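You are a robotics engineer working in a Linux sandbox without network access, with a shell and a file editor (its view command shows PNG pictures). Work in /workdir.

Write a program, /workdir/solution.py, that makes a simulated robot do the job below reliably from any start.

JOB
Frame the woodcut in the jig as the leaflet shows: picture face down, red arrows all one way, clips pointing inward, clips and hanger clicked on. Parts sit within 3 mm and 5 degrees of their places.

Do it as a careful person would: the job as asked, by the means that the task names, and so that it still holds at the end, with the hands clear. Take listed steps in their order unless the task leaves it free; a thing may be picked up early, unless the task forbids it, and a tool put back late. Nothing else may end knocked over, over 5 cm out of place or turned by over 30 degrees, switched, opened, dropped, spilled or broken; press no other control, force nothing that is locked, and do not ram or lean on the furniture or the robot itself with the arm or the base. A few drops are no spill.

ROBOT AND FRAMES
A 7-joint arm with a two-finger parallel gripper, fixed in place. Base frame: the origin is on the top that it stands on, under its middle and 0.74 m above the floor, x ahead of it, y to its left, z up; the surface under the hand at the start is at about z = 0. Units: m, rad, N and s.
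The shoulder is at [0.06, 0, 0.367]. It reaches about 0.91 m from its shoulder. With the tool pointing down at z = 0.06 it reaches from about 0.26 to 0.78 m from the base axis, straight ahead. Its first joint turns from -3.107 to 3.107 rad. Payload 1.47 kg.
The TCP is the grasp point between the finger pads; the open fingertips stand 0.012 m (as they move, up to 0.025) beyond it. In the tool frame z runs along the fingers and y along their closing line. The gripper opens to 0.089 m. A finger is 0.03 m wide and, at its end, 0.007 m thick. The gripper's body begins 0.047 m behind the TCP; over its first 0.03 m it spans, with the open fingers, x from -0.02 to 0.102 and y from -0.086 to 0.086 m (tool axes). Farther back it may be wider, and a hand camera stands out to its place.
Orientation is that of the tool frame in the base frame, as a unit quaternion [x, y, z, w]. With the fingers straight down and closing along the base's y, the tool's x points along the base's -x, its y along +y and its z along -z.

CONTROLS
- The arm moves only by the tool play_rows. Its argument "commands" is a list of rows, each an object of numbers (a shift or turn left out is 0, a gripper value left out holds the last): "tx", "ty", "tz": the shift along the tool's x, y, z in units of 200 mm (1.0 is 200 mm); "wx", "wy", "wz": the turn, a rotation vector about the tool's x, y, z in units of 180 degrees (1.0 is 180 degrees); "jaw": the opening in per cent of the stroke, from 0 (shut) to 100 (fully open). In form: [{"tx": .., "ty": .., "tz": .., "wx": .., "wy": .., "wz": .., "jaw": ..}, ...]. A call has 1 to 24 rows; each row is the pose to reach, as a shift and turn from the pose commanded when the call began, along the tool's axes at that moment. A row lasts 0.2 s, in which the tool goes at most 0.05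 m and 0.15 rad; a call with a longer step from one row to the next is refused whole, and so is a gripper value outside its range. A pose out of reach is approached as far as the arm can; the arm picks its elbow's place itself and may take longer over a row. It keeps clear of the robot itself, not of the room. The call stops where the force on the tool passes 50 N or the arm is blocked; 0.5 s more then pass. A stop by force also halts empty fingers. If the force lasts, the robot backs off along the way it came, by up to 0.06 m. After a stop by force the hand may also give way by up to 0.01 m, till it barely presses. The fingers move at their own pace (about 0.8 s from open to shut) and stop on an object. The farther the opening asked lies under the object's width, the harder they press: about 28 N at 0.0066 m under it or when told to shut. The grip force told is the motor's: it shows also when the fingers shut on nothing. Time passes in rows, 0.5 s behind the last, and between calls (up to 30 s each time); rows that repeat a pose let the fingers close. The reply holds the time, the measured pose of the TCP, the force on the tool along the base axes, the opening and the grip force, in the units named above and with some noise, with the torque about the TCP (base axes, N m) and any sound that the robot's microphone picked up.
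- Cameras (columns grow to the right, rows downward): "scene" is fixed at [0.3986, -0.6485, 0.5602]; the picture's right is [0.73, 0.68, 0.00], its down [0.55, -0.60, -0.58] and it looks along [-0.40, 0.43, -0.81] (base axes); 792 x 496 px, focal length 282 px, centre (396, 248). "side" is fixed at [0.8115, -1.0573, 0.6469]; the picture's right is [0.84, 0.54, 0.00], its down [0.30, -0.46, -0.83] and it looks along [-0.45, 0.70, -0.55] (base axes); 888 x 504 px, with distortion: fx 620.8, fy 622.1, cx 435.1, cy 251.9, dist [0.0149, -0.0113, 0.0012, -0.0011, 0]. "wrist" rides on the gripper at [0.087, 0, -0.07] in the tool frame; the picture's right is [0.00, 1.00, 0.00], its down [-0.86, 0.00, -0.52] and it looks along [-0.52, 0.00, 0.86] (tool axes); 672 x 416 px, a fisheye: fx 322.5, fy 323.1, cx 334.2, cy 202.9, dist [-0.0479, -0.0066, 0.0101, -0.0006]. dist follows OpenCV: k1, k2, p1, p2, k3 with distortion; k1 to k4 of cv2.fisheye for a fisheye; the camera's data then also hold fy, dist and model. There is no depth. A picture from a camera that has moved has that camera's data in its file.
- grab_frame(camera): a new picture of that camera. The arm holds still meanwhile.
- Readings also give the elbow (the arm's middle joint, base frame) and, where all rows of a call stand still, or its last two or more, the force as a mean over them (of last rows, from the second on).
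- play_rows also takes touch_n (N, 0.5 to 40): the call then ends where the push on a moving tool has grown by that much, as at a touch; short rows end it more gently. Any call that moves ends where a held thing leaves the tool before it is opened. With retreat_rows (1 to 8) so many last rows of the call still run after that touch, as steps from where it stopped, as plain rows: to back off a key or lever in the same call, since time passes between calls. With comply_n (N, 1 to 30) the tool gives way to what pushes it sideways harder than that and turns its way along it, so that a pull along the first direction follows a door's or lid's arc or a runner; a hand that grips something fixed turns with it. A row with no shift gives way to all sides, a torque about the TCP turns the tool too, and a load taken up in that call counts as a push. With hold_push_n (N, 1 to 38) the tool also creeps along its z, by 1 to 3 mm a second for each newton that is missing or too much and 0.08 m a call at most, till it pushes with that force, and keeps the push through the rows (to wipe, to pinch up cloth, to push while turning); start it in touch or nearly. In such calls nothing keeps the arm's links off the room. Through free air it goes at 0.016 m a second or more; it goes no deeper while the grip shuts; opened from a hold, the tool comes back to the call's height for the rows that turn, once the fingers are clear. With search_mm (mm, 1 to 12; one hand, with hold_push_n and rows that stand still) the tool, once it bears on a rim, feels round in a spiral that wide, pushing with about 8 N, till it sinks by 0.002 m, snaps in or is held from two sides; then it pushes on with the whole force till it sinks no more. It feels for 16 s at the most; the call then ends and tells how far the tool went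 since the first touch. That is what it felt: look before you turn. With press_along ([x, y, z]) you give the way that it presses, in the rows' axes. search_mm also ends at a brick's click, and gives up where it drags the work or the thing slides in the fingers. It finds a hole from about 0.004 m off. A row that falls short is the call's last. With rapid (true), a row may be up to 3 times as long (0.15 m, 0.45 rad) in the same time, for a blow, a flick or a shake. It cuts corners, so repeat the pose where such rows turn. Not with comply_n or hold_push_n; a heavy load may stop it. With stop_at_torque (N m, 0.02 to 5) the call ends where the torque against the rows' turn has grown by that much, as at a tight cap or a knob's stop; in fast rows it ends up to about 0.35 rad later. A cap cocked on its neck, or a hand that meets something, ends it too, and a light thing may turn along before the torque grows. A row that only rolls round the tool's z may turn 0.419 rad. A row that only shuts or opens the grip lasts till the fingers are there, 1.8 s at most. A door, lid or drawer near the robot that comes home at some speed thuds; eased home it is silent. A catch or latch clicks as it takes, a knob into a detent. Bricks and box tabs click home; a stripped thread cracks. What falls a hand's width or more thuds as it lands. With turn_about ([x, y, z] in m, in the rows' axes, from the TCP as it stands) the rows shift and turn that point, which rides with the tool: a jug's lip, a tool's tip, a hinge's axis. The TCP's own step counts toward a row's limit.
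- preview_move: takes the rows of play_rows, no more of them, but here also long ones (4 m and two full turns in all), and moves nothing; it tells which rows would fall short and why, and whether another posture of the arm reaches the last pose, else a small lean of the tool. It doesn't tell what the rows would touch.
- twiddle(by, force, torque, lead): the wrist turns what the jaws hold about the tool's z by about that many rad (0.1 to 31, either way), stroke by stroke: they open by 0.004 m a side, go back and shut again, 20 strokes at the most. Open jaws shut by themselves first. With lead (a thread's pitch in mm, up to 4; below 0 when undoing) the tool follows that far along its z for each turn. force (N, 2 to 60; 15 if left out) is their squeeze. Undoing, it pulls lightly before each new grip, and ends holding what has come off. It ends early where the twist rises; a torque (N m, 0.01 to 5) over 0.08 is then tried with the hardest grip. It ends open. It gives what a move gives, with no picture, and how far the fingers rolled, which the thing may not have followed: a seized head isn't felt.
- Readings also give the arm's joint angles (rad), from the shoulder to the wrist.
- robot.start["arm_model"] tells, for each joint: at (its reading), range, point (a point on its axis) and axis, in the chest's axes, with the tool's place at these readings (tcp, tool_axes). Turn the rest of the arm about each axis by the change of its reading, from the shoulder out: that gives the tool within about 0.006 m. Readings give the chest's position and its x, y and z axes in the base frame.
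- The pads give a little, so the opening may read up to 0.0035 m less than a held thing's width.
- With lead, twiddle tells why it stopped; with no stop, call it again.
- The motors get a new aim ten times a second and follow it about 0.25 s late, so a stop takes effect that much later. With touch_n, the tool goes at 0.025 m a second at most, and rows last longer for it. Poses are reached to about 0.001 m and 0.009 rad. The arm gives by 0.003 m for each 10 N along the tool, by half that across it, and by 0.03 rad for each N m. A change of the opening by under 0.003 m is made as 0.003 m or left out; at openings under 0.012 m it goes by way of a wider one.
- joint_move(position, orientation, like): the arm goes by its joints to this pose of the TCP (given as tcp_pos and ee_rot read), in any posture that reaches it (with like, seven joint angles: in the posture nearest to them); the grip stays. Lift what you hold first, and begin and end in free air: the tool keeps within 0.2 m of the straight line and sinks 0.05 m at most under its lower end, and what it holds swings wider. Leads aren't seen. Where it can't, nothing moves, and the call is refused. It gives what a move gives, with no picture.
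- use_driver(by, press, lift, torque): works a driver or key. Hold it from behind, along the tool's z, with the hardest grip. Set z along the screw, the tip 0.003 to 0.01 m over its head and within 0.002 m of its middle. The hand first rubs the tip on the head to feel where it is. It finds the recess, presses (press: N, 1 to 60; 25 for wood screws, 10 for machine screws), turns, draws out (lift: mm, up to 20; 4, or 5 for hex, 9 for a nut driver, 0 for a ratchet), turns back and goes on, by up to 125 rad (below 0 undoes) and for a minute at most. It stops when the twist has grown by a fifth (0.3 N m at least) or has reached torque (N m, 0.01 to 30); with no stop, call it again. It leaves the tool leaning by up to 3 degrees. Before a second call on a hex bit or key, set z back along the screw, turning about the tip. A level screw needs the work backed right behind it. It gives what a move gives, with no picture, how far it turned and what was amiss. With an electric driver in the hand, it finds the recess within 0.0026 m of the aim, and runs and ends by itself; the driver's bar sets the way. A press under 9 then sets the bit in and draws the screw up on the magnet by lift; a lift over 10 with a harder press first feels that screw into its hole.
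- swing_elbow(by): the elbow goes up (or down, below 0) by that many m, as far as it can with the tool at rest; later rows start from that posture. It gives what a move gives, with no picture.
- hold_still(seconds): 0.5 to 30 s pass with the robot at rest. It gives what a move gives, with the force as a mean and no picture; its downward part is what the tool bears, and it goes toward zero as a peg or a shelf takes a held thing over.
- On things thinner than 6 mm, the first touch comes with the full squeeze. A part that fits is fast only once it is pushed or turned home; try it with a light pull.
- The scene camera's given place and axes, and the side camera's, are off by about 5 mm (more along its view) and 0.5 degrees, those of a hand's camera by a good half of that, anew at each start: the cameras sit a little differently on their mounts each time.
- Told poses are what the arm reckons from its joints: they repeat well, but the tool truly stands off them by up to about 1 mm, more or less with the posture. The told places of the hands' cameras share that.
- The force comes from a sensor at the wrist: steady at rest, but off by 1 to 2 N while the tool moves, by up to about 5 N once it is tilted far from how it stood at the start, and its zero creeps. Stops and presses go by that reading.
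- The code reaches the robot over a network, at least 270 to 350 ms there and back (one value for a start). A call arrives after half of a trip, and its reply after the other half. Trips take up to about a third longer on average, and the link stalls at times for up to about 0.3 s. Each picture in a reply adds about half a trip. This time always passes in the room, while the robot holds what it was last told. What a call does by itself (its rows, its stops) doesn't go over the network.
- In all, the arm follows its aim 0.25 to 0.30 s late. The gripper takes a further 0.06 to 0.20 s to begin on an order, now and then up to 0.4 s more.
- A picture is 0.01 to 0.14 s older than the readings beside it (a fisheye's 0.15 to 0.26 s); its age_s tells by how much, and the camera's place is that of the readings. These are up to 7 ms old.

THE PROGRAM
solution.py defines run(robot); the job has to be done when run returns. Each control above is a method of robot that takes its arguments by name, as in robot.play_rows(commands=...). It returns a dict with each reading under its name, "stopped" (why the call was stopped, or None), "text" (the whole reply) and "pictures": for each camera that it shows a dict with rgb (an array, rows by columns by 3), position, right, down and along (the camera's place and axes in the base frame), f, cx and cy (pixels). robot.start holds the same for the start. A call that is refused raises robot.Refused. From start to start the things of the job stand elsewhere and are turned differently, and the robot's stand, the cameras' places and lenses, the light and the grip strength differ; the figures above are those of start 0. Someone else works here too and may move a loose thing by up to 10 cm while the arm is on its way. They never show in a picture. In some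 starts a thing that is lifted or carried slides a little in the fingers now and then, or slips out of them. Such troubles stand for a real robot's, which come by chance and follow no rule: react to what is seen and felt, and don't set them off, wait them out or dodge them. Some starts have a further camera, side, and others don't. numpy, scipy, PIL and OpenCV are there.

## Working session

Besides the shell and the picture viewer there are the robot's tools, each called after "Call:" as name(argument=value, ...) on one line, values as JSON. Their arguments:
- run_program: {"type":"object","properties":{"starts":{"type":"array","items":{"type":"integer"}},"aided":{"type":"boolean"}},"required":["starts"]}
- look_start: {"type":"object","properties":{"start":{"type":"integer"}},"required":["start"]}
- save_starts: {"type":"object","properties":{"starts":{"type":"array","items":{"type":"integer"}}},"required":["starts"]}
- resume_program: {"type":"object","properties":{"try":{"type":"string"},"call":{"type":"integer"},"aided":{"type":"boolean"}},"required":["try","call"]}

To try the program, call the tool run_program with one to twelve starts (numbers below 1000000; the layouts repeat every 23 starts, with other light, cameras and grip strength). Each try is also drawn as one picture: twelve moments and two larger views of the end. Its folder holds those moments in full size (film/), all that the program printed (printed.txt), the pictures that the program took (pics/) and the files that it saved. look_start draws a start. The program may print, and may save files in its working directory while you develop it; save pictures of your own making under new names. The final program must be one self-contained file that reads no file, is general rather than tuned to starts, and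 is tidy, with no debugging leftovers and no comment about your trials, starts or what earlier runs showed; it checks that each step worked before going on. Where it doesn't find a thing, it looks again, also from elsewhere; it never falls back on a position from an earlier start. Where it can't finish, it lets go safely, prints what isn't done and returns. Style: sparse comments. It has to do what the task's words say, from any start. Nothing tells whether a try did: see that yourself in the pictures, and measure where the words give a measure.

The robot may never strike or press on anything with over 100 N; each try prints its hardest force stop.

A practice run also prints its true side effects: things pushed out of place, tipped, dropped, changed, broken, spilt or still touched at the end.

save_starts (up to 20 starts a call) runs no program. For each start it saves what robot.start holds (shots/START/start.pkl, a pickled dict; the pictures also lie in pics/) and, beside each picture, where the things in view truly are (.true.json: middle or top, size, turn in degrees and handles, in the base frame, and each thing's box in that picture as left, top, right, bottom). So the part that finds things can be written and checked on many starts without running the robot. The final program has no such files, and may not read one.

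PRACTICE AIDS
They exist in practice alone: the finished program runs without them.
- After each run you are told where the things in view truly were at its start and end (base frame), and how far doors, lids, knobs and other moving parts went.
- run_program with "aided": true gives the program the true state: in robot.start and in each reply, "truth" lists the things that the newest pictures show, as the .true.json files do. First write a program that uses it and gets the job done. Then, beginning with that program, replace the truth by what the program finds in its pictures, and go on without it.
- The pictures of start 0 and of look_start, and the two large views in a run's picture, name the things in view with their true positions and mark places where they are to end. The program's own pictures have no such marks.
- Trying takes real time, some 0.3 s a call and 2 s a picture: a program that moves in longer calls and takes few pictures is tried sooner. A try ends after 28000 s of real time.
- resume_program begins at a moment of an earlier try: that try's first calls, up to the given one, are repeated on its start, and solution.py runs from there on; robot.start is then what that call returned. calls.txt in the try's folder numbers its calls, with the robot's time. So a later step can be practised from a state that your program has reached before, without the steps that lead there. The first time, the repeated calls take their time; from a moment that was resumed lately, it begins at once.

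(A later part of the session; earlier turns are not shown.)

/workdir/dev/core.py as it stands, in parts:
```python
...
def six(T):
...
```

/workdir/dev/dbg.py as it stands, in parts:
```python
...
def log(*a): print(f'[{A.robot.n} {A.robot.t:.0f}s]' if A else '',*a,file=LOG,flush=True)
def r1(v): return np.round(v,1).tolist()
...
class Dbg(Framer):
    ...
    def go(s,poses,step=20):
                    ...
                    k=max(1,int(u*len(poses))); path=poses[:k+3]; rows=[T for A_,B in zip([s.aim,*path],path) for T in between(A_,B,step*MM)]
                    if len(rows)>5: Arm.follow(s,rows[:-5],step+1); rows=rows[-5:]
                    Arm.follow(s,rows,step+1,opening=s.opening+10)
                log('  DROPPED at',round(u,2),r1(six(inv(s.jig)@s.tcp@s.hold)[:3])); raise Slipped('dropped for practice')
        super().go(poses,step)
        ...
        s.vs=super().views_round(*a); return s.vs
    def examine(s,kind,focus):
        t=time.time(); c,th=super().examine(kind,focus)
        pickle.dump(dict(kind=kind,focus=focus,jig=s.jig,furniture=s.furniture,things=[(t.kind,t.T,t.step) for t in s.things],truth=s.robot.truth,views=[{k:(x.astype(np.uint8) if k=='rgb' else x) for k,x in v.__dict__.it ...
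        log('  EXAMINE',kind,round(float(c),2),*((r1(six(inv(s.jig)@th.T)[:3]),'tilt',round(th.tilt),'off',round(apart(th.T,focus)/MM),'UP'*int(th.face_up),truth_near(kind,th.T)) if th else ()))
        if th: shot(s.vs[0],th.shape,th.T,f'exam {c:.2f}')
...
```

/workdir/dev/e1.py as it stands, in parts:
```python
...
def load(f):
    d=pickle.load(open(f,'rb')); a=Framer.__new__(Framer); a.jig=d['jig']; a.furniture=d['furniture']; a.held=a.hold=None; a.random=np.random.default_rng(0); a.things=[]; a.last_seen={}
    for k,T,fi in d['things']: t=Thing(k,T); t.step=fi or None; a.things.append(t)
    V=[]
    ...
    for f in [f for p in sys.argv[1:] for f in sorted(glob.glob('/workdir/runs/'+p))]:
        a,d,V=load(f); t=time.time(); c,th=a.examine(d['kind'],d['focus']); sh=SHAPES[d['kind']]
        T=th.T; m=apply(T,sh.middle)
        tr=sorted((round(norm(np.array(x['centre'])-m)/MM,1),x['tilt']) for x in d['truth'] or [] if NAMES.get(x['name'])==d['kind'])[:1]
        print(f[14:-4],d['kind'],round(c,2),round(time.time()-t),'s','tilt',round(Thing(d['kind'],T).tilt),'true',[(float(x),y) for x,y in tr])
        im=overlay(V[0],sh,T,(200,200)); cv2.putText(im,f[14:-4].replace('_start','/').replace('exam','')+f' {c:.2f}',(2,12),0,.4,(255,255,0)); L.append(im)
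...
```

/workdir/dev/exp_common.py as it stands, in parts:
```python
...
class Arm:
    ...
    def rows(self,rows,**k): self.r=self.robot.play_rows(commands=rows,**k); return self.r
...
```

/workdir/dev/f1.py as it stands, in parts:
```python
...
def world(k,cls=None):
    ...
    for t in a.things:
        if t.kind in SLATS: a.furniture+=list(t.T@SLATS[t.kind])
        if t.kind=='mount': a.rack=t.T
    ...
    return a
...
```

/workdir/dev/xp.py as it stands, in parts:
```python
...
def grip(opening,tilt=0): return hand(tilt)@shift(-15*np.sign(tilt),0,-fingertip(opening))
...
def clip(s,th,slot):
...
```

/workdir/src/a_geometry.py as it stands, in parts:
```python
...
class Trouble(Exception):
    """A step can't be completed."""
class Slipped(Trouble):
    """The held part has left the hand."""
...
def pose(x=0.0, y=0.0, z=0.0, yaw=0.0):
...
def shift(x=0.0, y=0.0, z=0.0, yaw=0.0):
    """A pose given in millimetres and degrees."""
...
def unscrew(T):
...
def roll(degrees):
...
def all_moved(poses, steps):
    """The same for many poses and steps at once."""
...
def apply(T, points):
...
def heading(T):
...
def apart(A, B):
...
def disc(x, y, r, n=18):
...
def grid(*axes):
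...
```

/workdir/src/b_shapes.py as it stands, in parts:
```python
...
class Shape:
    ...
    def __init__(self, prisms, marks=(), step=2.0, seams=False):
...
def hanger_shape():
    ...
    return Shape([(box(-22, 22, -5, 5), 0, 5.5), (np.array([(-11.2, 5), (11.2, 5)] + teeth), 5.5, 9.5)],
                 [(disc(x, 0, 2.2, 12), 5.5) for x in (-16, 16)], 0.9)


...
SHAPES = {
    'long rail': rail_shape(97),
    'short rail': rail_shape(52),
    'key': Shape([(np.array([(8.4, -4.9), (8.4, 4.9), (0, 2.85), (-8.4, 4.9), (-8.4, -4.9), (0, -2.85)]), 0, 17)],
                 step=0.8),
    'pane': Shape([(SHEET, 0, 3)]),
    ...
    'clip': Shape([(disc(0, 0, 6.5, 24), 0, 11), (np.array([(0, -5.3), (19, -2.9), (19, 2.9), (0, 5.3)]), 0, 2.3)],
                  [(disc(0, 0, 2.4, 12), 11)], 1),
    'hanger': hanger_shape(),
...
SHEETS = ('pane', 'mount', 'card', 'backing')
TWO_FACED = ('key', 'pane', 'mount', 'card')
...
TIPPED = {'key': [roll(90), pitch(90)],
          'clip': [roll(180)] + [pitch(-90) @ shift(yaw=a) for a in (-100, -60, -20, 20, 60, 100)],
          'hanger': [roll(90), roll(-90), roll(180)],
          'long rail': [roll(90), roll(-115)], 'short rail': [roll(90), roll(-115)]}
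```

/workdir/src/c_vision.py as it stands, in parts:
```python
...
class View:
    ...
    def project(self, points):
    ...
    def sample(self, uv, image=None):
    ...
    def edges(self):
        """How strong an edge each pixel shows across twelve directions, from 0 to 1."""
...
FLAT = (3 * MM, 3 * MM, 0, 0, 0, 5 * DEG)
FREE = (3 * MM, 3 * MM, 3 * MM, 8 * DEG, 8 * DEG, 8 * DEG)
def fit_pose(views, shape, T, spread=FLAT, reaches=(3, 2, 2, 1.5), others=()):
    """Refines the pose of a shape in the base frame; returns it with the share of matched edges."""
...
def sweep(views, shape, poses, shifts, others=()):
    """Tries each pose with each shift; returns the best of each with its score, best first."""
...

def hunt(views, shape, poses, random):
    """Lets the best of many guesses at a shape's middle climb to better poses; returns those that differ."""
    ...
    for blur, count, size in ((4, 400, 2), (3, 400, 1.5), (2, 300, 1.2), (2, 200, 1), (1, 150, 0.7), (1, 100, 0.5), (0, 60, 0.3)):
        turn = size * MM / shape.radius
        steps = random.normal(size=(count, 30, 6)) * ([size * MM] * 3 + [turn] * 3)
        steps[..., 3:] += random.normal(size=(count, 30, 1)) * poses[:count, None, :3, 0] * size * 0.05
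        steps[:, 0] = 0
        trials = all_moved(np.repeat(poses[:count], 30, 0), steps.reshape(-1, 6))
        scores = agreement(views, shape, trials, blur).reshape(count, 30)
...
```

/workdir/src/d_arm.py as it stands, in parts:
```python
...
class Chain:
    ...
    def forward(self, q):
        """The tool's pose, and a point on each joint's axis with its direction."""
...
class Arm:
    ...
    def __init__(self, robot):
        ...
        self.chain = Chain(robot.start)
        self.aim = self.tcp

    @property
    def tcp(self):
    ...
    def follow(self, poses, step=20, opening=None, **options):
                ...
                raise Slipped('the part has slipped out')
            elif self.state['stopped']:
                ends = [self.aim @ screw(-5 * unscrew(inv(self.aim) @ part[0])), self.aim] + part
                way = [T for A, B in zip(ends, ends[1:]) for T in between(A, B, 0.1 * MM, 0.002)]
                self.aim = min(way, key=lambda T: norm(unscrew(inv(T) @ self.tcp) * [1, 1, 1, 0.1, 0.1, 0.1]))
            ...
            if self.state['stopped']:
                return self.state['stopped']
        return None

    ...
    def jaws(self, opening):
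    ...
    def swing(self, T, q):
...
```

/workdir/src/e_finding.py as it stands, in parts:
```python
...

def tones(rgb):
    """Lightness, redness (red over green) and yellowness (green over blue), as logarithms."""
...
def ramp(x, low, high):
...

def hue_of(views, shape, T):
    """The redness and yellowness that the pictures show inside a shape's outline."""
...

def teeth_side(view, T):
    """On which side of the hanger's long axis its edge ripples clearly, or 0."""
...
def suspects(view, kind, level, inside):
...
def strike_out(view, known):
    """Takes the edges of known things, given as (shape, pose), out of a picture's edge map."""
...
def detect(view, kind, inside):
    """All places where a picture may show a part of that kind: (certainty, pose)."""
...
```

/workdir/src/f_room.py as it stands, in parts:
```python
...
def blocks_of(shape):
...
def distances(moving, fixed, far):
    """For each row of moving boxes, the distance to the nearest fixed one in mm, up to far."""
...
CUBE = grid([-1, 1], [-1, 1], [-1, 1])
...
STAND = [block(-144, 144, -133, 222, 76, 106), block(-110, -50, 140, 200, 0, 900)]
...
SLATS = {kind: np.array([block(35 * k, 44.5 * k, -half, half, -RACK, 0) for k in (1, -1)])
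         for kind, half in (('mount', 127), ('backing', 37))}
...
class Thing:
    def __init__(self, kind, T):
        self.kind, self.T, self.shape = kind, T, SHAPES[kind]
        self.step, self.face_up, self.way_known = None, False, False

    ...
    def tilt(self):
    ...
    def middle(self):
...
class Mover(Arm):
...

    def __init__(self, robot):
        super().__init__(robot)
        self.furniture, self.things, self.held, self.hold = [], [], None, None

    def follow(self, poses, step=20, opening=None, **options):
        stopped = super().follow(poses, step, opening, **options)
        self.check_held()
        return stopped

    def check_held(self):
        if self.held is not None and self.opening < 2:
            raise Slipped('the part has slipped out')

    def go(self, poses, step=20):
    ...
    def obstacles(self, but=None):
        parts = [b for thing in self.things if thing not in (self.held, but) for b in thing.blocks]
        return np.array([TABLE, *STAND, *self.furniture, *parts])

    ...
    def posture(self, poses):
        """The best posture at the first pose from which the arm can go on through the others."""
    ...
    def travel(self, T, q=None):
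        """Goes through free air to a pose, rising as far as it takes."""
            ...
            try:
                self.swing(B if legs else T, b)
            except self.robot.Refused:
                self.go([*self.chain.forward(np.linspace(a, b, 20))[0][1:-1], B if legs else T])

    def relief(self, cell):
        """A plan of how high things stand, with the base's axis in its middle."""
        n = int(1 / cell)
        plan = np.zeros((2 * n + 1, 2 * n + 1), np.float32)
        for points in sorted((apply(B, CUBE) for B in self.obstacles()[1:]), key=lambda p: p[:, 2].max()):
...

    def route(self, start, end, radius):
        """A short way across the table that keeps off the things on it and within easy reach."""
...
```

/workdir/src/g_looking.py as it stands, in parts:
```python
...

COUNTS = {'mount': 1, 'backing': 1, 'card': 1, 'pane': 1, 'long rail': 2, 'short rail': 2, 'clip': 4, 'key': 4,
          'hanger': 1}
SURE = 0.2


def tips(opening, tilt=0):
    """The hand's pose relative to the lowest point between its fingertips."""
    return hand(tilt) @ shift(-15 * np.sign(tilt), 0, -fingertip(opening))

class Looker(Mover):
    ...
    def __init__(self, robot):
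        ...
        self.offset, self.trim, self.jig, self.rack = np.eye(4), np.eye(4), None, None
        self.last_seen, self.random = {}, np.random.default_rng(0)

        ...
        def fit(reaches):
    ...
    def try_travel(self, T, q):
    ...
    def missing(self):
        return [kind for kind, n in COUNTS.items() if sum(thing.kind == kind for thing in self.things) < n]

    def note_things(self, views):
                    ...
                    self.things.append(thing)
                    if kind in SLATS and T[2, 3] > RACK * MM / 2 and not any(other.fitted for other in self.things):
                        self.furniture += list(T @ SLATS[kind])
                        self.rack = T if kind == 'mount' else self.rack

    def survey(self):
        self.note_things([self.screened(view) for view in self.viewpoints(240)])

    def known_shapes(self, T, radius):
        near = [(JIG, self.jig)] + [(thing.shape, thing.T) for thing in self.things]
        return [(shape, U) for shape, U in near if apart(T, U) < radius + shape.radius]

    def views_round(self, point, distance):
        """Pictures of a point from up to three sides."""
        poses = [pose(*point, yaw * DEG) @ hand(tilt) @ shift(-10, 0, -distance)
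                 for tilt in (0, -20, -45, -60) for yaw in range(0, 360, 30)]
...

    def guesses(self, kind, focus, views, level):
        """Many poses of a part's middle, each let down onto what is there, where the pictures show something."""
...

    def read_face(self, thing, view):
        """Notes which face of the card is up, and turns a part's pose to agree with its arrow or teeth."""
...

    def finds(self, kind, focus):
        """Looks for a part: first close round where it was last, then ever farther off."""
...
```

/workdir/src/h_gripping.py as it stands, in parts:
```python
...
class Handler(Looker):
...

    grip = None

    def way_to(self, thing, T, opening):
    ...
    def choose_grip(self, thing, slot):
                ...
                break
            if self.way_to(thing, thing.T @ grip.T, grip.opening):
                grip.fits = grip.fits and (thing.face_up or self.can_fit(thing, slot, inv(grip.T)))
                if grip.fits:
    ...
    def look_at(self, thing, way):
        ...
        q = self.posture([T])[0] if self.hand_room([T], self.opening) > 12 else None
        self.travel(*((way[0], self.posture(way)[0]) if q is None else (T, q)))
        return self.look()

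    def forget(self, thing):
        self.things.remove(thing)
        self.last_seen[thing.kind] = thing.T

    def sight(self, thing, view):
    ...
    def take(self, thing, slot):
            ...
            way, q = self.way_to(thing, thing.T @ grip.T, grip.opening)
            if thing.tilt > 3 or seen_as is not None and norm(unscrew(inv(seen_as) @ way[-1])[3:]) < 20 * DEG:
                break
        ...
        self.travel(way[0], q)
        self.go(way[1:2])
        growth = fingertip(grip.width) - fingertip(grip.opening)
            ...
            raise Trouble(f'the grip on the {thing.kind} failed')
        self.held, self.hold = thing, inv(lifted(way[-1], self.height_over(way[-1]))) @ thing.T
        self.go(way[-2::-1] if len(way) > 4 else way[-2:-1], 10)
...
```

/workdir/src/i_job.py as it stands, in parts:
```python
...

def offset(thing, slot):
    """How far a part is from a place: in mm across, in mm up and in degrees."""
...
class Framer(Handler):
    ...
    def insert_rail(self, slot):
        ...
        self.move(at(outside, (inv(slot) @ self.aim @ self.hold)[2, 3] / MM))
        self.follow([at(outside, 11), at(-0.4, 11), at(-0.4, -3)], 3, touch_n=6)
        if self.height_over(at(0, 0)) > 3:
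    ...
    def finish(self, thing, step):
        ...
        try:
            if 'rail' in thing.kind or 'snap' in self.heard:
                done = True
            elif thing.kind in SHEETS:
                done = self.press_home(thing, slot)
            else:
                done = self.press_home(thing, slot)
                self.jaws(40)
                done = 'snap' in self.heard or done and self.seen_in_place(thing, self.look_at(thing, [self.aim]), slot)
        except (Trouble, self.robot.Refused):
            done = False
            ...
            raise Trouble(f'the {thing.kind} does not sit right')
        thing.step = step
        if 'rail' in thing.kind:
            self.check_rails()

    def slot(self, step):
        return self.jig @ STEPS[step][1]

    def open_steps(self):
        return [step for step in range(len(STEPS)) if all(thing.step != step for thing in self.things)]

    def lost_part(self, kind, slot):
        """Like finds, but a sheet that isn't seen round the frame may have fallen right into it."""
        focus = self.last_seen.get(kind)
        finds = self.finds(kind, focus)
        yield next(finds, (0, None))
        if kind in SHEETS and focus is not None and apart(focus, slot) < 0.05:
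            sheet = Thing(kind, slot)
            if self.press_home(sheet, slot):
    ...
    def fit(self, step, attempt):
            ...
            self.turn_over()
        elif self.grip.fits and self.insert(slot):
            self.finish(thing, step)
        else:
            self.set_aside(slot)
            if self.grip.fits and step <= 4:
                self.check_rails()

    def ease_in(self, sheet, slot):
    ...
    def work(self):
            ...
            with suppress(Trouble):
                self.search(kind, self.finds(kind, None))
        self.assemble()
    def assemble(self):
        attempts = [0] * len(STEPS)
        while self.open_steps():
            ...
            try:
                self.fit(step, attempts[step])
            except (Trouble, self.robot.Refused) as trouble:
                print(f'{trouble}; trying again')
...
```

```bash
cd /workdir; cat > dev/ed.py <<'E'
def sub(f,a,b):
    f='/workdir/'+f; s=open(f).read(); assert s.count(a)==1,(f,a,s.count(a)); open(f,'w').write(s.replace(a,b))
def cut(f,a,b,new):
    f='/workdir/'+f; s=open(f).read(); i=s.index(a); j=s.index(b,i) if b else len(s); open(f,'w').write(s[:i]+new+s[j:])
E
cd dev; python3 - <<'E'
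from ed import *
cut('src/e_finding.py','def hue_of(','def teeth_side(','''def hue_match(views, kind, points, white):
    """For each row of points, how well the pictures show the part's colour there, from 0 to 1."""
    if kind not in HUES:
        return np.ones(len(points))
    *hue, tolerance = HUES[kind]
    shown = np.concatenate([tones(view.sample(view.project(points))) for view in views], 1)
    return ramp(norm(np.median(shown, 1)[:, 1:] - white - hue, axis=1) / tolerance, 1.6, 1)


''')
sub('src/e_finding.py','def tones(rgb):','''HUES = {'key': (0.06, 0.15, 0.06), 'clip': (0.22, 0.68, 0.18), 'hanger': (0, 0, 0.07),
        'long rail': (0.29, 0.2, 0.11), 'short rail': (0.29, 0.2, 0.11)}


def tones(rgb):''')
sub('src/b_shapes.py',"[(disc(x, 0, 2.2, 12), 5.5) for x in (-16, 16)]","[(disc(x, 0, 2.2, 12), z) for x in (-16, 16) for z in (0, 5.5)]")
sub('src/b_shapes.py',"[(disc(0, 0, 2.4, 12), 11)]","[(disc(0, 0, 2.4, 12), z) for z in (0, 11)]")
f='src/c_vision.py'
sub(f,"def hunt(views, shape, poses, random):","def hunt(views, shape, poses, spread, random):")
sub(f,"        steps[:, 0] = 0\n","        steps[:, 0], steps[..., np.equal(spread, 0)] = 0, 0\n")
sub(f,"        turn = size * MM / shape.radius\n","        turn, count = size * MM / shape.radius, min(count, len(poses))\n")
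f='src/g_looking.py'
sub(f,"self.last_seen, self.random = {}, np.random.default_rng(0)","self.white, self.random = None, np.random.default_rng(0)")
cut(f,"    def survey(","    def known_shapes(",'''    def survey(self):
        views = [self.screened(view) for view in self.viewpoints(240)]
        self.white = np.median(np.vstack([tones(view.rgb[view.valid > 0][::50]) for view in views]), 0)[1:]
        self.note_things(views)

''')
sub(f,'''    def views_round(self, point, distance):''','''    def views_round(self, point, distance):''')
sub(f,"@ shift(-10, 0, -distance)","@ shift(-10 if distance > 80 else 5, 0, -distance)")
cut(f,"    def guesses(","    def read_face(",'''    def seeds(self, kind, focus, views, level, span):
        """Where the pictures show something: poses of a middle, each with its doubt in mm and degrees."""
        centre = apply(focus, SHAPES[kind].middle)
        if not SHAPES[kind].small:
            return [(pose(*centre, heading(focus)), 16, 12)] * 3 + [
                (T, 6, 5) for view in views for _, T in suspects(view, kind, level(centre), lambda p: True)[:2]]
        steps = np.arange(-span, span + 1, 2) * MM
        points = grid(steps, steps, [0]) + centre
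        points[:, 2] = level(points) + 7 * MM
        busy = sum(np.abs(view.sample(view.project(points), cv2.GaussianBlur(view.edges.max(0) ** 2, (0, 0), 9))) ** 0.5
                   for view in views) * (0.2 + hue_match(views, kind, points[:, None], self.white))
        peaks = np.flatnonzero(busy == ndimage.maximum_filter(busy.reshape(len(steps), -1), 9).ravel())
        return [(pose(*points[k]), 4, 1000) for k in sorted(peaks, key=lambda k: -busy[k])[:7]]

    def guesses(self, kind, seeds, level, lean):
        """Many poses of a part's middle round the seeds, each let down onto what is there."""
        shape, random, n = SHAPES[kind], self.random, 90000
        places, spread, turn = (np.array(column)[random.integers(len(seeds), size=n)] for column in zip(*seeds))
        steps = random.normal(size=(n, 6)) * (np.outer(spread, [MM, MM, 0, 0, 0, 0]) + np.outer(turn, [0, 0, 0, 0, 0, DEG]))
        steps[::2, 5] += np.pi
        rests = np.array([np.eye(4), *TIPPED.get(kind, [])])[random.integers(1 + len(TIPPED.get(kind, [])), size=n)]
        leans = random.normal(size=(n, 6)) * [0, 0, 0, lean, lean if shape.small else lean / 3, 0] * random.random((n, 1))
        poses = all_moved(places, steps) @ all_moved(rests, leans)
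        body = np.vstack([p[::1 + len(p) // 48] for p in (shape.points, shape.corners)]) - shape.middle
        for some in np.split(poses, 30):
            points = body @ some[:, :3, :3].swapaxes(1, 2) + some[:, None, :3, 3]
            some[:, 2, 3] += (level(points) - points[..., 2]).max(1)
        return poses

    def examine(self, kind, focus, close=False):
        """Looks round a pose for a part, which may have tipped over or lie on something.

        Returns how certain the best find is, and the find."""
        def level(points):
            cells = np.int32(np.clip(points[..., :2], -1, 1) / (2 * MM) + len(plan) / 2)
            return plan[cells[..., 0], cells[..., 1]]

        shape, plan, best = SHAPES[kind], self.relief(2 * MM), (0, None)
        plan, centre = ndimage.minimum_filter(plan * (plan < 0.07), 3), apply(focus, shape.middle)
        views = self.views_round([*centre[:2], level(centre)], 150 if not shape.small else 70 if close else 100)
        if not views:
            return best
        for view in views:
            strike_out(view, self.known_shapes(focus, 0.25))
        seeds = self.seeds(kind, focus, views, level, 8 if close else 90)
        for spread, lean, credit in ((FLAT, 0, 1.15), (FREE, 40 * DEG, 1)):
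            poses = self.guesses(kind, seeds, level, lean)
            alike = np.concatenate([hue_match(views, kind, some[:, None, :3, 3], self.white) for some in np.split(poses, 3)])
            for T in hunt(views, shape, poses[np.argsort(-alike)[:max(2000, np.sum(alike > 0))]], spread, self.random)[:6]:
                others = self.known_shapes(T, shape.radius + 0.02)
                T, match = fit_pose(views, shape, T, spread, (3, 2, 2, 1.5), others)
                inside = apply(T, shape.middle + 0.7 * (shape.points - shape.middle))
                match *= credit * hue_match(views, kind, inside[None], self.white)[0]
                best = max(best, (match * sweep(views, shape, [T], np.zeros((1, 3)), others)[0][0], T), key=lambda fit: fit[0])
        certainty, T = best
        if T is None:
            return best
        thing = Thing(kind, T @ roll(180) @ shift(z=-2 * shape.middle[2] / MM) if kind in TWO_FACED and T[2, 2] < 0 else T)
        if thing.tilt < 3:
            height = thing.middle[2] - shape.middle[2]
            thing.T = pose(*thing.T[:2, 3], height * (height > 2 * MM), heading(thing.T))
        for view in views[::-1]:
            self.read_face(thing, view)
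        thing.fresh = True
        return certainty, thing

''')
cut(f,"    def finds(",None,'''    def finds(self, kind, foci):
        """Looks for a part: first round where it was of late, then ever farther off."""
        def worth_a_look(places):
            for T in places:
                if all(apart(T, U) > 0.04 for U in tried):
                    tried.append(T)
                    yield self.examine(kind, T)

        tried = []
        yield from worth_a_look(foci)
        for height in (200, 150):
            for view in self.viewpoints(height, foci[0] if foci else None):
                places = detect(self.screened(view), kind, self.on_table)
                places += [(score - 0.2, T) for score, T in suspects(view, kind, 0, self.on_table)]
                yield from worth_a_look(T for score, T in sorted(places, key=lambda place: -place[0])
                                        if score > 0.25 and not self.known_shapes(T, 0))
            yield from worth_a_look(self.jig @ shift(x) for x in (-70, 0, 70))

    def search(self, kind, finds):
        """Takes the first sure find, or else the best one."""
        best = 0.05, None
        for find in finds:
            if find[0] > 0.05 and SHAPES[kind].small:
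                find = self.examine(kind, find[1].T, close=True)
            best = max(best, find, key=lambda find: find[0])
            if best[0] > (0.12 if kind in HUES else 0.2):
                break
        if best[1] is None:
            raise Trouble(f'a {kind} was not found')
        self.things.append(best[1])
''')
sub(f,"SURE = 0.2\n","")
sub('src/f_room.py',"self.step, self.face_up, self.way_known = None, False, False","self.step, self.face_up, self.way_known, self.fresh = None, False, False, False")
f='src/h_gripping.py'
sub(f,"    grip = None\n",'''    def __init__(self, robot):
        super().__init__(robot)
        self.grip, self.failed_grips, self.lost = None, [], []
''')
sub(f,"        self.last_seen[thing.kind] = thing.T\n","        self.lost.append(thing)\n")
sub(f,'''            if self.way_to(thing, thing.T @ grip.T, grip.opening):
''','''            T = thing.T @ grip.T
            failures = sum(norm((T - U)[:3] * [0.02, 0.02, 0.02, 1]) < 5 * MM for U in self.failed_grips)
            if failures < 2 and self.way_to(thing, T, grip.opening):
''')
cut(f,"            if thing.tilt > 3 or seen_as","        self.go(way[1:2])",'''            if thing.fresh and thing.way_known or seen_as is not None and norm(unscrew(inv(seen_as) @ way[-1])[3:]) < 20 * DEG:
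                break
            self.jaws(grip.opening + 8)
            self.sight(thing, self.look_at(thing, way))
            seen_as = way[-1]
        thing.fresh = False
        self.failed_grips.append(way[-1])
        self.jaws(grip.opening)
        self.travel(way[0], q)
''')
sub(f,"        self.held, self.hold = thing, inv(","        self.failed_grips.pop()\n        self.held, self.hold = thing, inv(")
sub(f,"        self.travel(*((way[0], self.posture(way)[0]) if q is None else (T, q)))\n","""        if q is None or not self.try_travel(T, q):
            self.try_travel(way[0], self.posture(way)[0])
""")
f='src/i_job.py'
cut(f,"        focus = self.last_seen.get(kind)","            sheet = Thing(kind, slot)",'''        foci = [thing.T for thing in self.lost[::-1] if thing.kind == kind][:3]
        finds = self.finds(kind, foci)
        yield next(finds, (0, None))
        if kind in SHEETS and foci and apart(foci[0], slot) < 0.05:
''')
sub(f,"self.finds(kind, None)","self.finds(kind, [])")
sub(f,"        thing.step = step\n","        thing.step, self.lost = step, [other for other in self.lost if other.kind in self.missing()]\n")
sub(f,'''            if 'rail' in thing.kind or 'snap' in self.heard:
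                done = True
            elif thing.kind in SHEETS:
                done = self.press_home(thing, slot)
            else:
                done = self.press_home(thing, slot)
                self.jaws(40)
                done = 'snap' in self.heard or done and self.seen_in_place(thing, self.look_at(thing, [self.aim]), slot)
''','''            done = 'rail' in thing.kind or 'snap' in self.heard or self.press_home(thing, slot) or 'snap' in self.heard
            if done and thing.shape.small and 'snap' not in self.heard:
                self.jaws(40)
                done = self.seen_in_place(thing, self.look_at(thing, [self.aim]), slot)
''')
sub('dev/dbg.py',"""    def examine(s,kind,focus):
        t=time.time(); c,th=super().examine(kind,focus)
        pickle.dump(dict(kind=kind,""","""    def examine(s,kind,focus,close=False):
        t=time.time(); c,th=super().examine(kind,focus,close)
        pickle.dump(dict(close=close,white=s.white,kind=kind,""")
sub('dev/dbg.py',"log('  EXAMINE',kind","log('  EXAMINE'+'*'*close,kind")
sub('dev/dbg.py',"log('  DROPPED at',round(u,2),r1(six(inv(s.jig)@s.tcp@s.hold)[:3])); raise","log('  DROPPED at',round(u,2),r1(six(inv(s.jig)@s.tcp@s.hold)[:3])); raise")
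sub('dev/dbg.py',"if len(rows)>5: Arm.follow(s,rows[:-5],step+1); rows=rows[-5:]","if len(rows)>3: Arm.follow(s,rows[:-3],step+1); rows=rows[-3:]")
sub('dev/e1.py',"a.last_seen={}","a.white=d.get('white',np.array([0,.025]))")
sub('dev/e1.py',"c,th=a.examine(d['kind'],d['focus']); sh=SHAPES[d['kind']]\n","c,th=a.examine(d['kind'],d['focus'],d.get('close')); sh=SHAPES[d['kind']]\n        if th is None: print(f[14:-4],'none',end='; '); continue\n")
sub('dev/e1.py',"""print(f[14:-4],d['kind'],round(c,2),round(time.time()-t),'s','tilt',round(Thing(d['kind'],T).tilt),'true',[(float(x),y) for x,y in tr])""","""print(f.split('exam')[1][:-4],d['kind'],round(c,2),f'{time.time()-t:.0f}s t{th.tilt:.0f}',*[f'({x},t{y})' for x,y in tr],end='; ')""")
E
python3 e1.py '020*/exam*.pkl' '021*/exam?[0-9].pkl' '021*/exam[0-9][0-9][0-9].pkl' '021*/exam1[0-5]??.pkl'
```

```text
146 short rail 0.49 6s t90 (0.1,t90); 170 short rail 0.47 6s t0 (1.0,t0); 215 short rail 0.41 7s t90 (0.5,t90); 233 short rail 0.46 7s t90 (0.3,t90); 252 short rail 0.49 7s t90 (0.3,t90); 270 short rail 0.49 6s t90 (0.4,t90); 288 short rail 0.15 6s t33 (0.3,t34); 310 short rail 0.02 6s t115 (16.8,t34); 322 short rail 0.12 6s t34 (0.5,t34); 341 short rail 0.11 5s t33 (0.6,t34); 360 short rail 0.29 6s t19 (1.2,t19); 607 card 0.53 7s t16 (1.0,t164); 106 long rail 0.59 6s t0 (0.8,t0); 272 key 0.32 4s t0 (0.9,t0); 566 clip 0.64 3s t0 (1.3,t0); 90 long rail 0.47 6s t0 (0.7,t0); 140 long rail 0.44 6s t0 (1.5,t0); 186 short rail 0.3 7s t80 (1.4,t80); 211 short rail 0.38 6s t0 (0.8,t0); 259 short rail 0.24 7s t25 (1.1,t25); 315 key 0.41 4s t90 (1.5,t90); 333 key 0.25 4s t77 (1.9,t90); 351 key 0.28 4s t90 (0.8,t90); 372 key 0.33 4s t90 (1.4,t90); 399 key 0.3 4s t89 (1.9,t90); 420 key 0.29 4s t90 (0.9,t90); 444 key 0.24 4s t0 (1.2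,t180); 467 key 0.32 4s t90 (0.8,t90); 491 key 0.31 5s t0 (1.4,t0); 506 key 0.02 5s t80 (156.0,t180); 566 key 0.33 4s t82 (0.8,t90); 594 key 0.25 4s t0 (0.7,t180); 617 key 0.29 5s t0 (1.1,t0); 671 key 0.42 4s t90 (0.4,t90); 698 key 0.23 3s t0 (1.2,t180); 721 key 0.26 4s t0 (0.8,t0); 777 key 0.2 4s t0 (0.9,t0); 801 key 0.21 3s t0 (0.7,t0); 850 key 0.13 4s t0 (0.9,t0); 878 key 0.26 3s t0 (0.7,t0); 932 pane 0.68 5s t0 (0.8,t0); 968 mount 0.32 7s t7 (1.0,t7); 1129 backing 0.41 7s t0 (0.4,t0); 1184 clip 0.3 4s t0 (0.6,t0); 1231 clip 0.48 4s t0 (0.9,t0); 1280 clip 0.27 5s t0 (0.9,t0); 1315 clip 0.42 5s t180 (1.0,t180); 1333 clip 0.35 4s t0 (1.1,t0); 1380 hanger 0.17 7s t0; 1392 hanger 0.1 5s t109; 1403 hanger 0.09 5s t92; 1418 hanger 0.1 4s t111; 1429 hanger 0.11 4s t90; 021_start2/exam1432 none; 1441 hanger 0.17 4s t118; 021_start2/exam1457 none; 1468 hanger 0.15 5s t113; 1486 hanger 0.09 5s t87; 1503 hanger 0.16 3s t113; 1521 hanger 0.09 5s t85; 021_start2/exam1524 none; 021_start2/exam1527 none; 1543 hanger 0.16 4s t113; 1566 hanger 0.05 4s t121; 1578 hanger 0.18 4s t115; 1598 hanger 0.14 5s t116; 
```

```bash
cd /workdir/dev; python3 - <<'E'
from ed import *
sub('src/e_finding.py',"'long rail': (0.29, 0.2, 0.11), 'short rail': (0.29, 0.2, 0.11)}","'long rail': (0.26, 0.18, 0.2), 'short rail': (0.26, 0.18, 0.2)}")
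sub('src/f_room.py',"self.furniture, self.things, self.held, self.hold = [], [], None, None","self.furniture, self.slats, self.things, self.held, self.hold = [], [], [], None, None")
sub('src/f_room.py',"*self.furniture, *parts","*self.furniture, *self.slats, *parts")
f='src/g_looking.py'
sub(f,"""                    if kind in SLATS and T[2, 3] > RACK * MM / 2 and not any(other.fitted for other in self.things):
                        self.furniture += list(T @ SLATS[kind])
""","""                    if kind in SLATS and thing.racked:
                        self.slats += list(T @ SLATS[kind])
""")
sub(f,"((FLAT, 0, 1.15), (FREE, 40 * DEG, 1))","((FLAT, 0, 1.35 if shape.small else 1.1), (FREE, 40 * DEG, 1))")
sub(f,"""                best = max(best, (match * sweep""","""                if kind == 'hanger' and self.slats and distances((T @ blocks_of(shape))[None], np.array(self.slats), 40) < 40:
                    match *= 0.4  # the shadows of slats look much like it
                best = max(best, (match * sweep""")
sub('dev/dbg.py',"furniture=s.furniture,","furniture=s.furniture,slats=s.slats,")
sub('dev/e1.py',"a.held=a.hold=None;","a.slats=d.get('slats',d['furniture'][10:]); a.held=a.hold=None;")
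sub('dev/f1.py',"a.furniture+=list","a.slats+=list")
E
python3 e1.py '020_start0/exam3*.pkl' '021*/exam333.pkl' '021*/exam566.pkl' '021*/exam1[34]??.pkl'; cd ..; grep -E "pins|hold clip|hold hanger|feel_in|snap" runs/021_start2/log.txt | cut -c1-110 | head -20;  grep -E "inplace" runs/021_start2/log.txt | awk '{print $4,$5,$6,$7}' | tr '\n' ';'
```

```text
310 short rail 0.28 7s t34 (0.5,t34); 322 short rail 0.3 7s t34 (0.5,t34); 341 short rail 0.3 7s t33 (0.6,t34); 360 short rail 0.3 7s t19 (1.2,t19); 333 key 0.29 5s t90 (0.9,t90); 566 key 0.36 4s t90 (0.6,t90); 1315 clip 0.49 6s t180 (1.0,t180); 1333 clip 0.42 4s t0 (1.1,t0); 1380 hanger 0.17 7s t0; 1392 hanger 0.04 5s t109; 1403 hanger 0.04 5s t92; 1418 hanger 0.05 4s t90; 1429 hanger 0.05 5s t90; 021_start2/exam1432 none; 1441 hanger 0.07 4s t118; 021_start2/exam1457 none; 1468 hanger 0.06 5s t113; 1486 hanger 0.04 4s t87; [526 1069s]    height feel_in 0.4
[632 1267s]    height feel_in 0.4
[737 1471s]    height feel_in 0.3
[828 1640s]    height feel_in 3.4
[893 1760s]    height feel_in 0.8
[1197 2323s]   hold clip [-1.0, 0.7, 0.1] o 12.2 true[0.5, -1.1, 0.1, 0.2] tilt0/0
[1197 2323s]   pins 0.62 [0.6, 0.1]
[1200 2328s]    height feel_in 0.8
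[1202 2333s]     heard snap
[1244 2406s]   hold clip [-1.4, 0.4, 0.3] o 12.2 true[1.6, 0.3, 0.2, 0.9] tilt0/0
[1244 2406s]   pins 0.58 [0.3, -0.4]
[1247 2411s]    height feel_in 0.8
[1249 2416s]     heard snap
[1286 2494s]     heard snap
[1346 2620s]   hold clip [-0.7, 0.5, -0.3] o 12.2 true[1.0, 0.1, 0.3, 0.9] tilt1/0
[1346 2620s]   pins 0.3 [2.0, 0.0]
[1349 2626s]    height feel_in 0.7
[1351 2630s]     heard snap
long rail True 0.52;long rail True 0.51;long rail True 0.55;short rail True 0.54;long rail True 0.5;long rail True 0.47;short rail True 0.51;long rail True 0.39;long rail True 0.48;short rail True 0.27;key True 0.44 [-0.3,;key True 0.5 [0.7,;key True 0.67 [0.0,;key True 0.48 [-0.2,;
```

```bash
cd /workdir/dev; python3 - <<'E'
from ed import *
f='src/i_job.py'
sub(f,"""        if 'rail' in thing.kind:
            self.check_rails()

    def slot""","""
    def slot""")
sub(f,"""        elif self.grip.fits and self.insert(slot):
            self.finish(thing, step)
        else:
            self.set_aside(slot)
            if self.grip.fits and step <= 4:
                self.check_rails()
""","""        elif not self.grip.fits:
            self.set_aside(slot)
        else:
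            self.finish(thing, step) if self.insert(slot) else self.set_aside(slot)
            if all('rail' in other.kind for other in self.things if other.fitted):
                self.check_rails()
""")
E
cat > sm.py <<'E'
# one line for each step that wasn't plain
import sys,re,glob
for d in sorted(glob.glob('/workdir/runs/'+sys.argv[1]+'*')):
    print('==',d.split('/')[-1]); line=''; odd=False
    def flush():
        if odd: print(line[:int(sys.argv[2]) if len(sys.argv)>2 else 900])
    for l in open(d+'/log.txt'):
        m=re.match(r'\[(\d+) (\d+)s\] +(.*)',l)
        if not m: continue
        n,t=m[1],m[3].strip(); w=t.split(); a=''
        tr=re.search(r'true\[(.*?)\] tilt(\d+)/(\d+)',t); bad=''
        if tr:
            e=[float(x) for x in tr[1].split(',')]; t0,t1=int(tr[2]),int(tr[3])
            if max(map(abs,e[:3]))>(2 if w[0]!='inplace' else 2.5) or min(abs(t0-t1),abs(180-t0-t1))>4 or t1<30 and abs(e[3])>4: bad='!'+tr[0].replace(' ','')[4:]
        elif 'true-' in t and w[0] in('sight','EXAMINE','EXAMINE*'): bad='!none'
        if w[0]=='STEP': flush(); line=f'{n} S{" ".join(w[1:-1])}:'; odd=False
        elif w[0]=='again': line+=f' |{n}'
        elif w[0]=='DROPPED': a='drop'+w[2]
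        elif w[0]=='TROUBLE': a='' if 'practice' in t else 'SLIP' if 'slipped' in t else 'T('+t[8:60].replace('the ','')+')'
        elif w[0].startswith('EXAMINE'):
            x=re.search(r' (\d\.\d+)(?: \[(.*?)\] tilt (\d+))?',t); p=[round(float(v)) for v in x[2].split(',')] if x[2] else ''
            a=f'e{"*"*(w[0][-1]=="*")}{x[1]}'+(f'@{p[0]},{p[1]},{p[2]}t{x[3]}' if p and (float(x[1])>.1) and (w[0][-1]=='*' or w[1] not in('key','clip','hanger')) else '')+(bad if float(x[1])>.1 else '')
        elif w[0]=='set': line+=' aside'
        elif w[0]=='DRAG': a='DRAG'
        elif w[0]=='STOP' and 'it sank' not in t: a='STOP('+t[25:85]+')'
        elif w[0]=='heard' and w[1]!='snap': a=t
        elif w[0]=='inplace' and ('False' in t or bad): a=t.replace(' ','')
        elif w[0] in('hold','sight') and bad: a=w[0]+bad
        elif w[0]=='hold':
            x=[float(v) for v in re.search(r'\[(.*?)\]',t)[1].split(',')]
            if max(map(abs,x))>2.2: a='slid'+str(x).replace(' ','')
        elif w[0]=='height' and abs(float(w[2]))>2.5 and w[1]!='press_home': a='h'+w[2]
        elif w[0]=='noted' and "missing []" not in t or w[0]=='cal' and w[1]=='False': a=t
        elif w[0] in('PRINT','DONE','Traceback','stopped'): a=f'{t}@{n},{m[2]}s'
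        if a: line+=' '+a; odd=True
    flush()
    tail=open(d+'/log.txt').read().strip().split('\n')[-1]
    if not tail.startswith('['): print(tail)
E
```

```text
(no output)
```

Call:
run_program(starts=[3,16], aided=true)

```text
start 3: the program ran to its end; ended at 467 s after 231 calls; force stops 0; side effects: none; picture: runs/022_start3/film.png
truly, at the start (base frame, m): long frame rail middle [0.516, -0.481, 0.015], turned 35.0 degrees; long frame rail middle [0.513, -0.643, 0.015], turned 16.0 degrees; short frame rail middle [0.388, -0.271, 0.015], turned 177.0 degrees; short frame rail middle [0.351, -0.122, 0.015], turned 126.0 degrees; dovetail key middle [0.229, -0.337, 0.009], turned 35.0 degrees; dovetail key middle [0.209, -0.562, 0.009], turned -50.0 degrees; dovetail key middle [0.491, -0.23, 0.009], turned 168.0 degrees; dovetail key middle [0.491, -0.27, 0.009], turned 65.0 degrees; acrylic pane middle [0.346, -0.74, 0.014], turned 105.0 degrees; window mount middle [0.259, -0.763, 0.013], turned 105.0 degrees; woodcut card middle [0.172, -0.786, 0.013], turned 105.0 degrees; backing board middle [0.196, -0.206, 0.017], turned 80.0 degrees; frame clip middle [0.527, -0.053, 0.006], turned 69.0 degrees; frame clip middle [0.593, -0.177, 0.006], turned 54.0 degrees; frame clip middle [0.442, -0.379, 0.006], turned -19.0 degrees; frame clip middle [0.321, -0.328, 0.006], turned -12.0 degrees
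truly, at the end (base frame, m): long frame rail middle [0.338, -0.48, 0.024], turned 90.0 degrees; long frame rail middle [0.262, -0.48, 0.024], turned -90.0 degrees; short frame rail middle [0.512, -0.402, 0.015], turned 84.0 degrees; short frame rail middle [0.3, -0.397, 0.024], turned 180.0 degrees; dovetail key middle [0.226, -0.339, 0.009], turned 46.0 degrees; dovetail key middle [0.209, -0.562, 0.009], turned -50.0 degrees; dovetail key middle [0.491, -0.23, 0.009], turned 168.0 degrees; dovetail key middle [0.491, -0.27, 0.009], turned 65.0 degrees; acrylic pane middle [0.346, -0.74, 0.014], turned 105.0 degrees; window mount middle [0.259, -0.763, 0.013], turned 105.0 degrees; woodcut card middle [0.172, -0.786, 0.013], turned 105.0 degrees; backing board middle [0.196, -0.206, 0.017], turned 80.0 degrees; frame clip middle [0.527, -0.053, 0.006], turned 69.0 degrees; frame clip middle [0.593, -0.177, 0.006], turned 54.0 degrees; frame clip middle [0.442, -0.379, 0.006], turned -19.0 degrees; frame clip middle [0.321, -0.328, 0.005], turned -12.0 degrees
109, in follow
    raise Slipped('the part has slipped out')
core.Slipped: the part has slipped out

end (3, 1) 231 466.8 260

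start 16: the program ran to its end; ended at 10662 s after 5294 calls; force stops 0; side effects: none; picture: runs/022_start16/film.png
truly, at the start (base frame, m): long frame rail middle [0.42, -0.445, 0.015], turned -141.0 degrees; long frame rail middle [0.525, -0.568, 0.015], turned 12.0 degrees; short frame rail middle [0.264, -0.266, 0.015], turned 31.0 degrees; short frame rail middle [0.438, -0.016, 0.015], turned -26.0 degrees; dovetail key middle [0.144, -0.118, 0.009], turned 110.0 degrees; dovetail key middle [0.474, -0.23, 0.009], turned -167.0 degrees; dovetail key middle [0.323, -0.077, 0.009], turned -42.0 degrees; dovetail key middle [0.345, -0.254, 0.009], turned 33.0 degrees; acrylic pane middle [0.317, -0.677, 0.014], turned 86.0 degrees; window mount middle [0.228, -0.67, 0.013], turned 86.0 degrees; woodcut card middle [0.138, -0.663, 0.013], turned 86.0 degrees; backing board middle [0.205, -0.122, 0.017], turned 88.0 degrees; frame clip middle [0.103, -0.54, 0.006], turned 84.0 degrees; frame clip middle [0.341, -0.137, 0.006], turned -127.0 degrees; frame clip middle [0.442, -0.343, 0.006], turned 75.0 degrees; frame clip middle [0.393, -0.162, 0.006], turned 140.0 degrees
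truly, at the end (base frame, m): long frame rail middle [0.288, -0.43, 0.024], turned 89.0 degrees; long frame rail middle [0.212, -0.431, 0.024], turned -90.0 degrees; short frame rail middle [0.264, -0.266, 0.015], turned 31.0 degrees; short frame rail middle [0.25, -0.348, 0.024], turned 180.0 degrees; dovetail key middle [0.144, -0.118, 0.009], turned 110.0 degrees; dovetail key middle [0.474, -0.23, 0.009], turned -167.0 degrees; dovetail key middle [0.323, -0.077, 0.009], turned -42.0 degrees; dovetail key middle [0.345, -0.254, 0.009], turned 33.0 degrees; acrylic pane middle [0.317, -0.677, 0.014], turned 86.0 degrees; window mount middle [0.228, -0.67, 0.013], turned 86.0 degrees; woodcut card middle [0.138, -0.663, 0.013], turned 86.0 degrees; backing board middle [0.205, -0.122, 0.017], turned 88.0 degrees; frame clip middle [0.103, -0.54, 0.006], turned 84.0 degrees; frame clip middle [0.341, -0.137, 0.006], turned -127.0 degrees; frame clip middle [0.442, -0.343, 0.006], turned 75.0 degrees; frame clip middle [0.393, -0.162, 0.006], turned 140.0 degrees
ouble(f'the {STEPS[step][0]} could not be fitted')
core.Trouble: the short rail could not be fitted

end (2, 24) 5294 10661.9 5235
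```

```bash
cd /workdir; python3 dev/sm.py 022
```

```text
== 022_start16
72 S0 long rail: drop0.75 |87 e0.32@5,-108,-9t0 h5.6 h2.8
120 S1 long rail: drop0.45 |134 e0.53@-65,-229,-9t0
166 S2 short rail: drop1.0 |181 e0.04 e0.05 e0.04 T(a short rail was not found) |377 e0.05 e0.05 e0.04 T(grip on short rail failed) |581 e0.03 e0.07 e0.06 e0.04 T(grip on short rail failed) |789 e0.07 e0.04 e0.06 T(grip on short rail failed) |1029 e0.05 e0.06 e0.06 e0.06 T(grip on short rail failed) |1273 e0.07 e0.05 e0.05 T(grip on short rail failed) |1517 e0.06 e0.05 e0.06 T(grip on short rail failed) |1774 e0.03 e0.06 e0.06 T(grip on short rail failed) |1971 e0.05 e0.06 e0.05 T(grip on short rail failed) |2201 e0.04 e0.07 e0.04 T(grip on short rail failed) |2432 e0.04 e0.02 e0.05 T(a short rail was not found) |2626 e0.04 e0.06 e0.05 e0.04 DRAG h-4.6 T(short rail could not be gripped where it lay) |2834 e0.05 e0.03 e0.06 e0.04 T(grip on short rail failed) |3090 e0.05 e0.05 e0.05 T(grip on short rail failed) |3305 e0.04 e0.06 e0.08 e0.04 T(grip on short rail failed) |3523 e0.04 e0.06 e0
core.Trouble: the short rail could not be fitted
== 022_start3
66 S0 long rail: drop1.0 |80 e0.32@0,-36,1t0
108 S1 long rail: drop0.77 |122 e0.38@41,-209,-8t0
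153 S2 short rail: drop0.71 |167 e0.25@156,14,6t98 aside |189 e0.38@231,-56,-8t0
222 S3 short rail: SLIP Traceback (most recent call last):@231,467s
core.Slipped: the part has slipped out
```

```bash
cd /workdir; grep -A22 Traceback runs/022_start3/log.txt | grep -E "^    " | head -12 | cut -c1-110; cd dev; python3 - <<'E'
from ed import *
f='src/f_room.py'
cut(f,"        n = int(1 / cell)\n","    def route(",'''        n, loose = int(1 / cell), [thing for thing in self.things if thing is not self.held and not thing.fitted]
        solids = [apply(B, CUBE) for B in [*STAND, *self.furniture, *self.slats, *(B for thing in loose for B in thing.blocks)]]
        tops = [(cv2.convexHull(np.float32(points[:, :2]))[:, 0], points[:, 2].max()) for points in solids]
        tops += [(apply(thing.T, np.c_[o, 0 * o[:, 0]])[:, :2], thing.T[2, 3] + z)
                 for thing in self.things if thing.fitted for o, _, z in thing.shape.prisms]
        plan = np.zeros((2 * n + 1, 2 * n + 1), np.float32)
        for outline, z in sorted(tops, key=lambda top: top[1]):
            cv2.fillPoly(plan, [np.int32(np.round(outline[:, ::-1] / cell) + n)], z)
        return plan

''')
sub('src/d_arm.py',"""                self.aim = self.tcp
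                raise Slipped('the part has slipped out')
""","""                self.aim = self.tcp
""")
sub('src/d_arm.py',"""        if self.state['stopped']:
            raise (Slipped if 'left the tool' in self.state['stopped'] else Trouble)('the arm was stopped on its way')
""","""        return self.state['stopped']
""")
sub(f,"""        self.check_held()
        return stopped

    def check_held(self):
        if self.held is not None and self.opening < 2:
""","""        self.check_held()
        return stopped

    def check_held(self):
        if self.held is not None and (self.opening < 2 or 'left the tool' in (self.state['stopped'] or '')):
""")
sub(f,"""                self.swing(B if legs else T, b)
            except self.robot.Refused:
                self.go([*self.chain.forward(np.linspace(a, b, 20))[0][1:-1], B if legs else T])
""","""                stopped = self.swing(B if legs else T, b)
            except self.robot.Refused:
                stopped = self.follow([*self.chain.forward(np.linspace(a, b, 20))[0][1:-1], B if legs else T])
            self.check_held()
            if stopped:
                raise Trouble('the arm was stopped on its way')
""")
f='src/g_looking.py'
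sub(f,"""            for T in hunt(views, shape, poses[np.argsort(-alike)[:max(2000, np.sum(alike > 0))]], spread, self.random)[:6]:
""","""            poses = hunt(views, shape, poses[np.argsort(-alike)[:max(2000, np.sum(alike > 0))]], spread, self.random)[:6]
            for T in poses + [T for T in self.open_slots(kind) if apart(T, focus) < 0.1]:
""")
sub(f,"    def survey(self):",'''    def open_steps(self):
        return [step for step in range(len(STEPS)) if all(thing.step != step for thing in self.things)]

    def slot(self, step):
        return self.jig @ STEPS[step][1]

    def open_slots(self, kind):
        return [self.slot(step) for step in self.open_steps() if STEPS[step][0] == kind]

    def survey(self):''')
s=open('/workdir/src/i_job.py').read(); i=s.index('STEPS = '); j=s.index('def offset(')
steps=s[i:j].rstrip()+'\n'; open('/workdir/src/i_job.py','w').write(s[:i]+s[j:].join(['\n','']))
cut(f,"COUNTS = ","\n\ndef tips(",'')
sub(f,"return [kind for kind, n in COUNTS.items() if sum(thing.kind == kind for thing in self.things) < n]",
 """kinds = ('mount', 'backing', 'card', 'pane', 'long rail', 'short rail', 'clip', 'key', 'hanger')
        return [kind for kind in kinds if sum(thing.kind == kind for thing in self.things) < sum(k == kind for k, _ in STEPS)]""")
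open('/workdir/src/b_shapes.py','a').write("\n# The leaflet's steps, with each part's place in the jig. The jig's arrow points along y.\n"+steps)
f='src/i_job.py'
cut(f,"    def slot(self, step):","    def lost_part(","")
sub(f,"3, touch_n=6)","3, touch_n=14)")
cut(f,"        attempts = [0] * len(STEPS)","            try:\n                self.fit(",'''        attempts, began = [0] * len(STEPS), {}
        while self.open_steps():
            step = self.open_steps()[0]
            attempts[step] += 1
            if attempts[step] > 24 or self.state['t'] > began.setdefault(step, self.state['t']) + 2000:
                raise Trouble(f'the {STEPS[step][0]} could not be fitted')
''')
sub('dev/e1.py',"t.step=fi or None;","t.step=None if fi is False else fi;")
E
python3 e1.py '022_start16/exam19?.pkl' '022_start16/exam18?.pkl' '021*/exam1184.pkl' '021*/exam932.pkl' '021*/exam850.pkl'; sed -n 1,8p ../src/g_looking.py ../src/i_job.py
```

```text
    self.fit(step, attempts[step])
    ~~~~~~~~^^^^^^^^^^^^^^^^^^^^^^
    super().fit(step,attempt)
    ~~~~~~~~~~~^^^^^^^^^^^^^^
    self.finish(thing, step) if self.insert(slot) else self.set_aside(slot)
                                ~~~~~~~~~~~^^^^^^
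    self.carry(way)
    ~~~~~~~~~~^^^^^
    try: super().carry(way)
         ~~~~~~~~~~~~~^^^^^
    return self.go(path)
           ~~~~~~~^^^^^^
192 short rail 0.17 8s t0 (0.8,t0); 1184 clip 0.3 5s t0 (0.6,t0); 932 pane 0.65 7s t0 (0.8,t0); 850 key 0.16 4s t0 (0.9,t0); 

# Looking



def tips(opening, tilt=0):
    """The hand's pose relative to the lowest point between its fingertips."""
```

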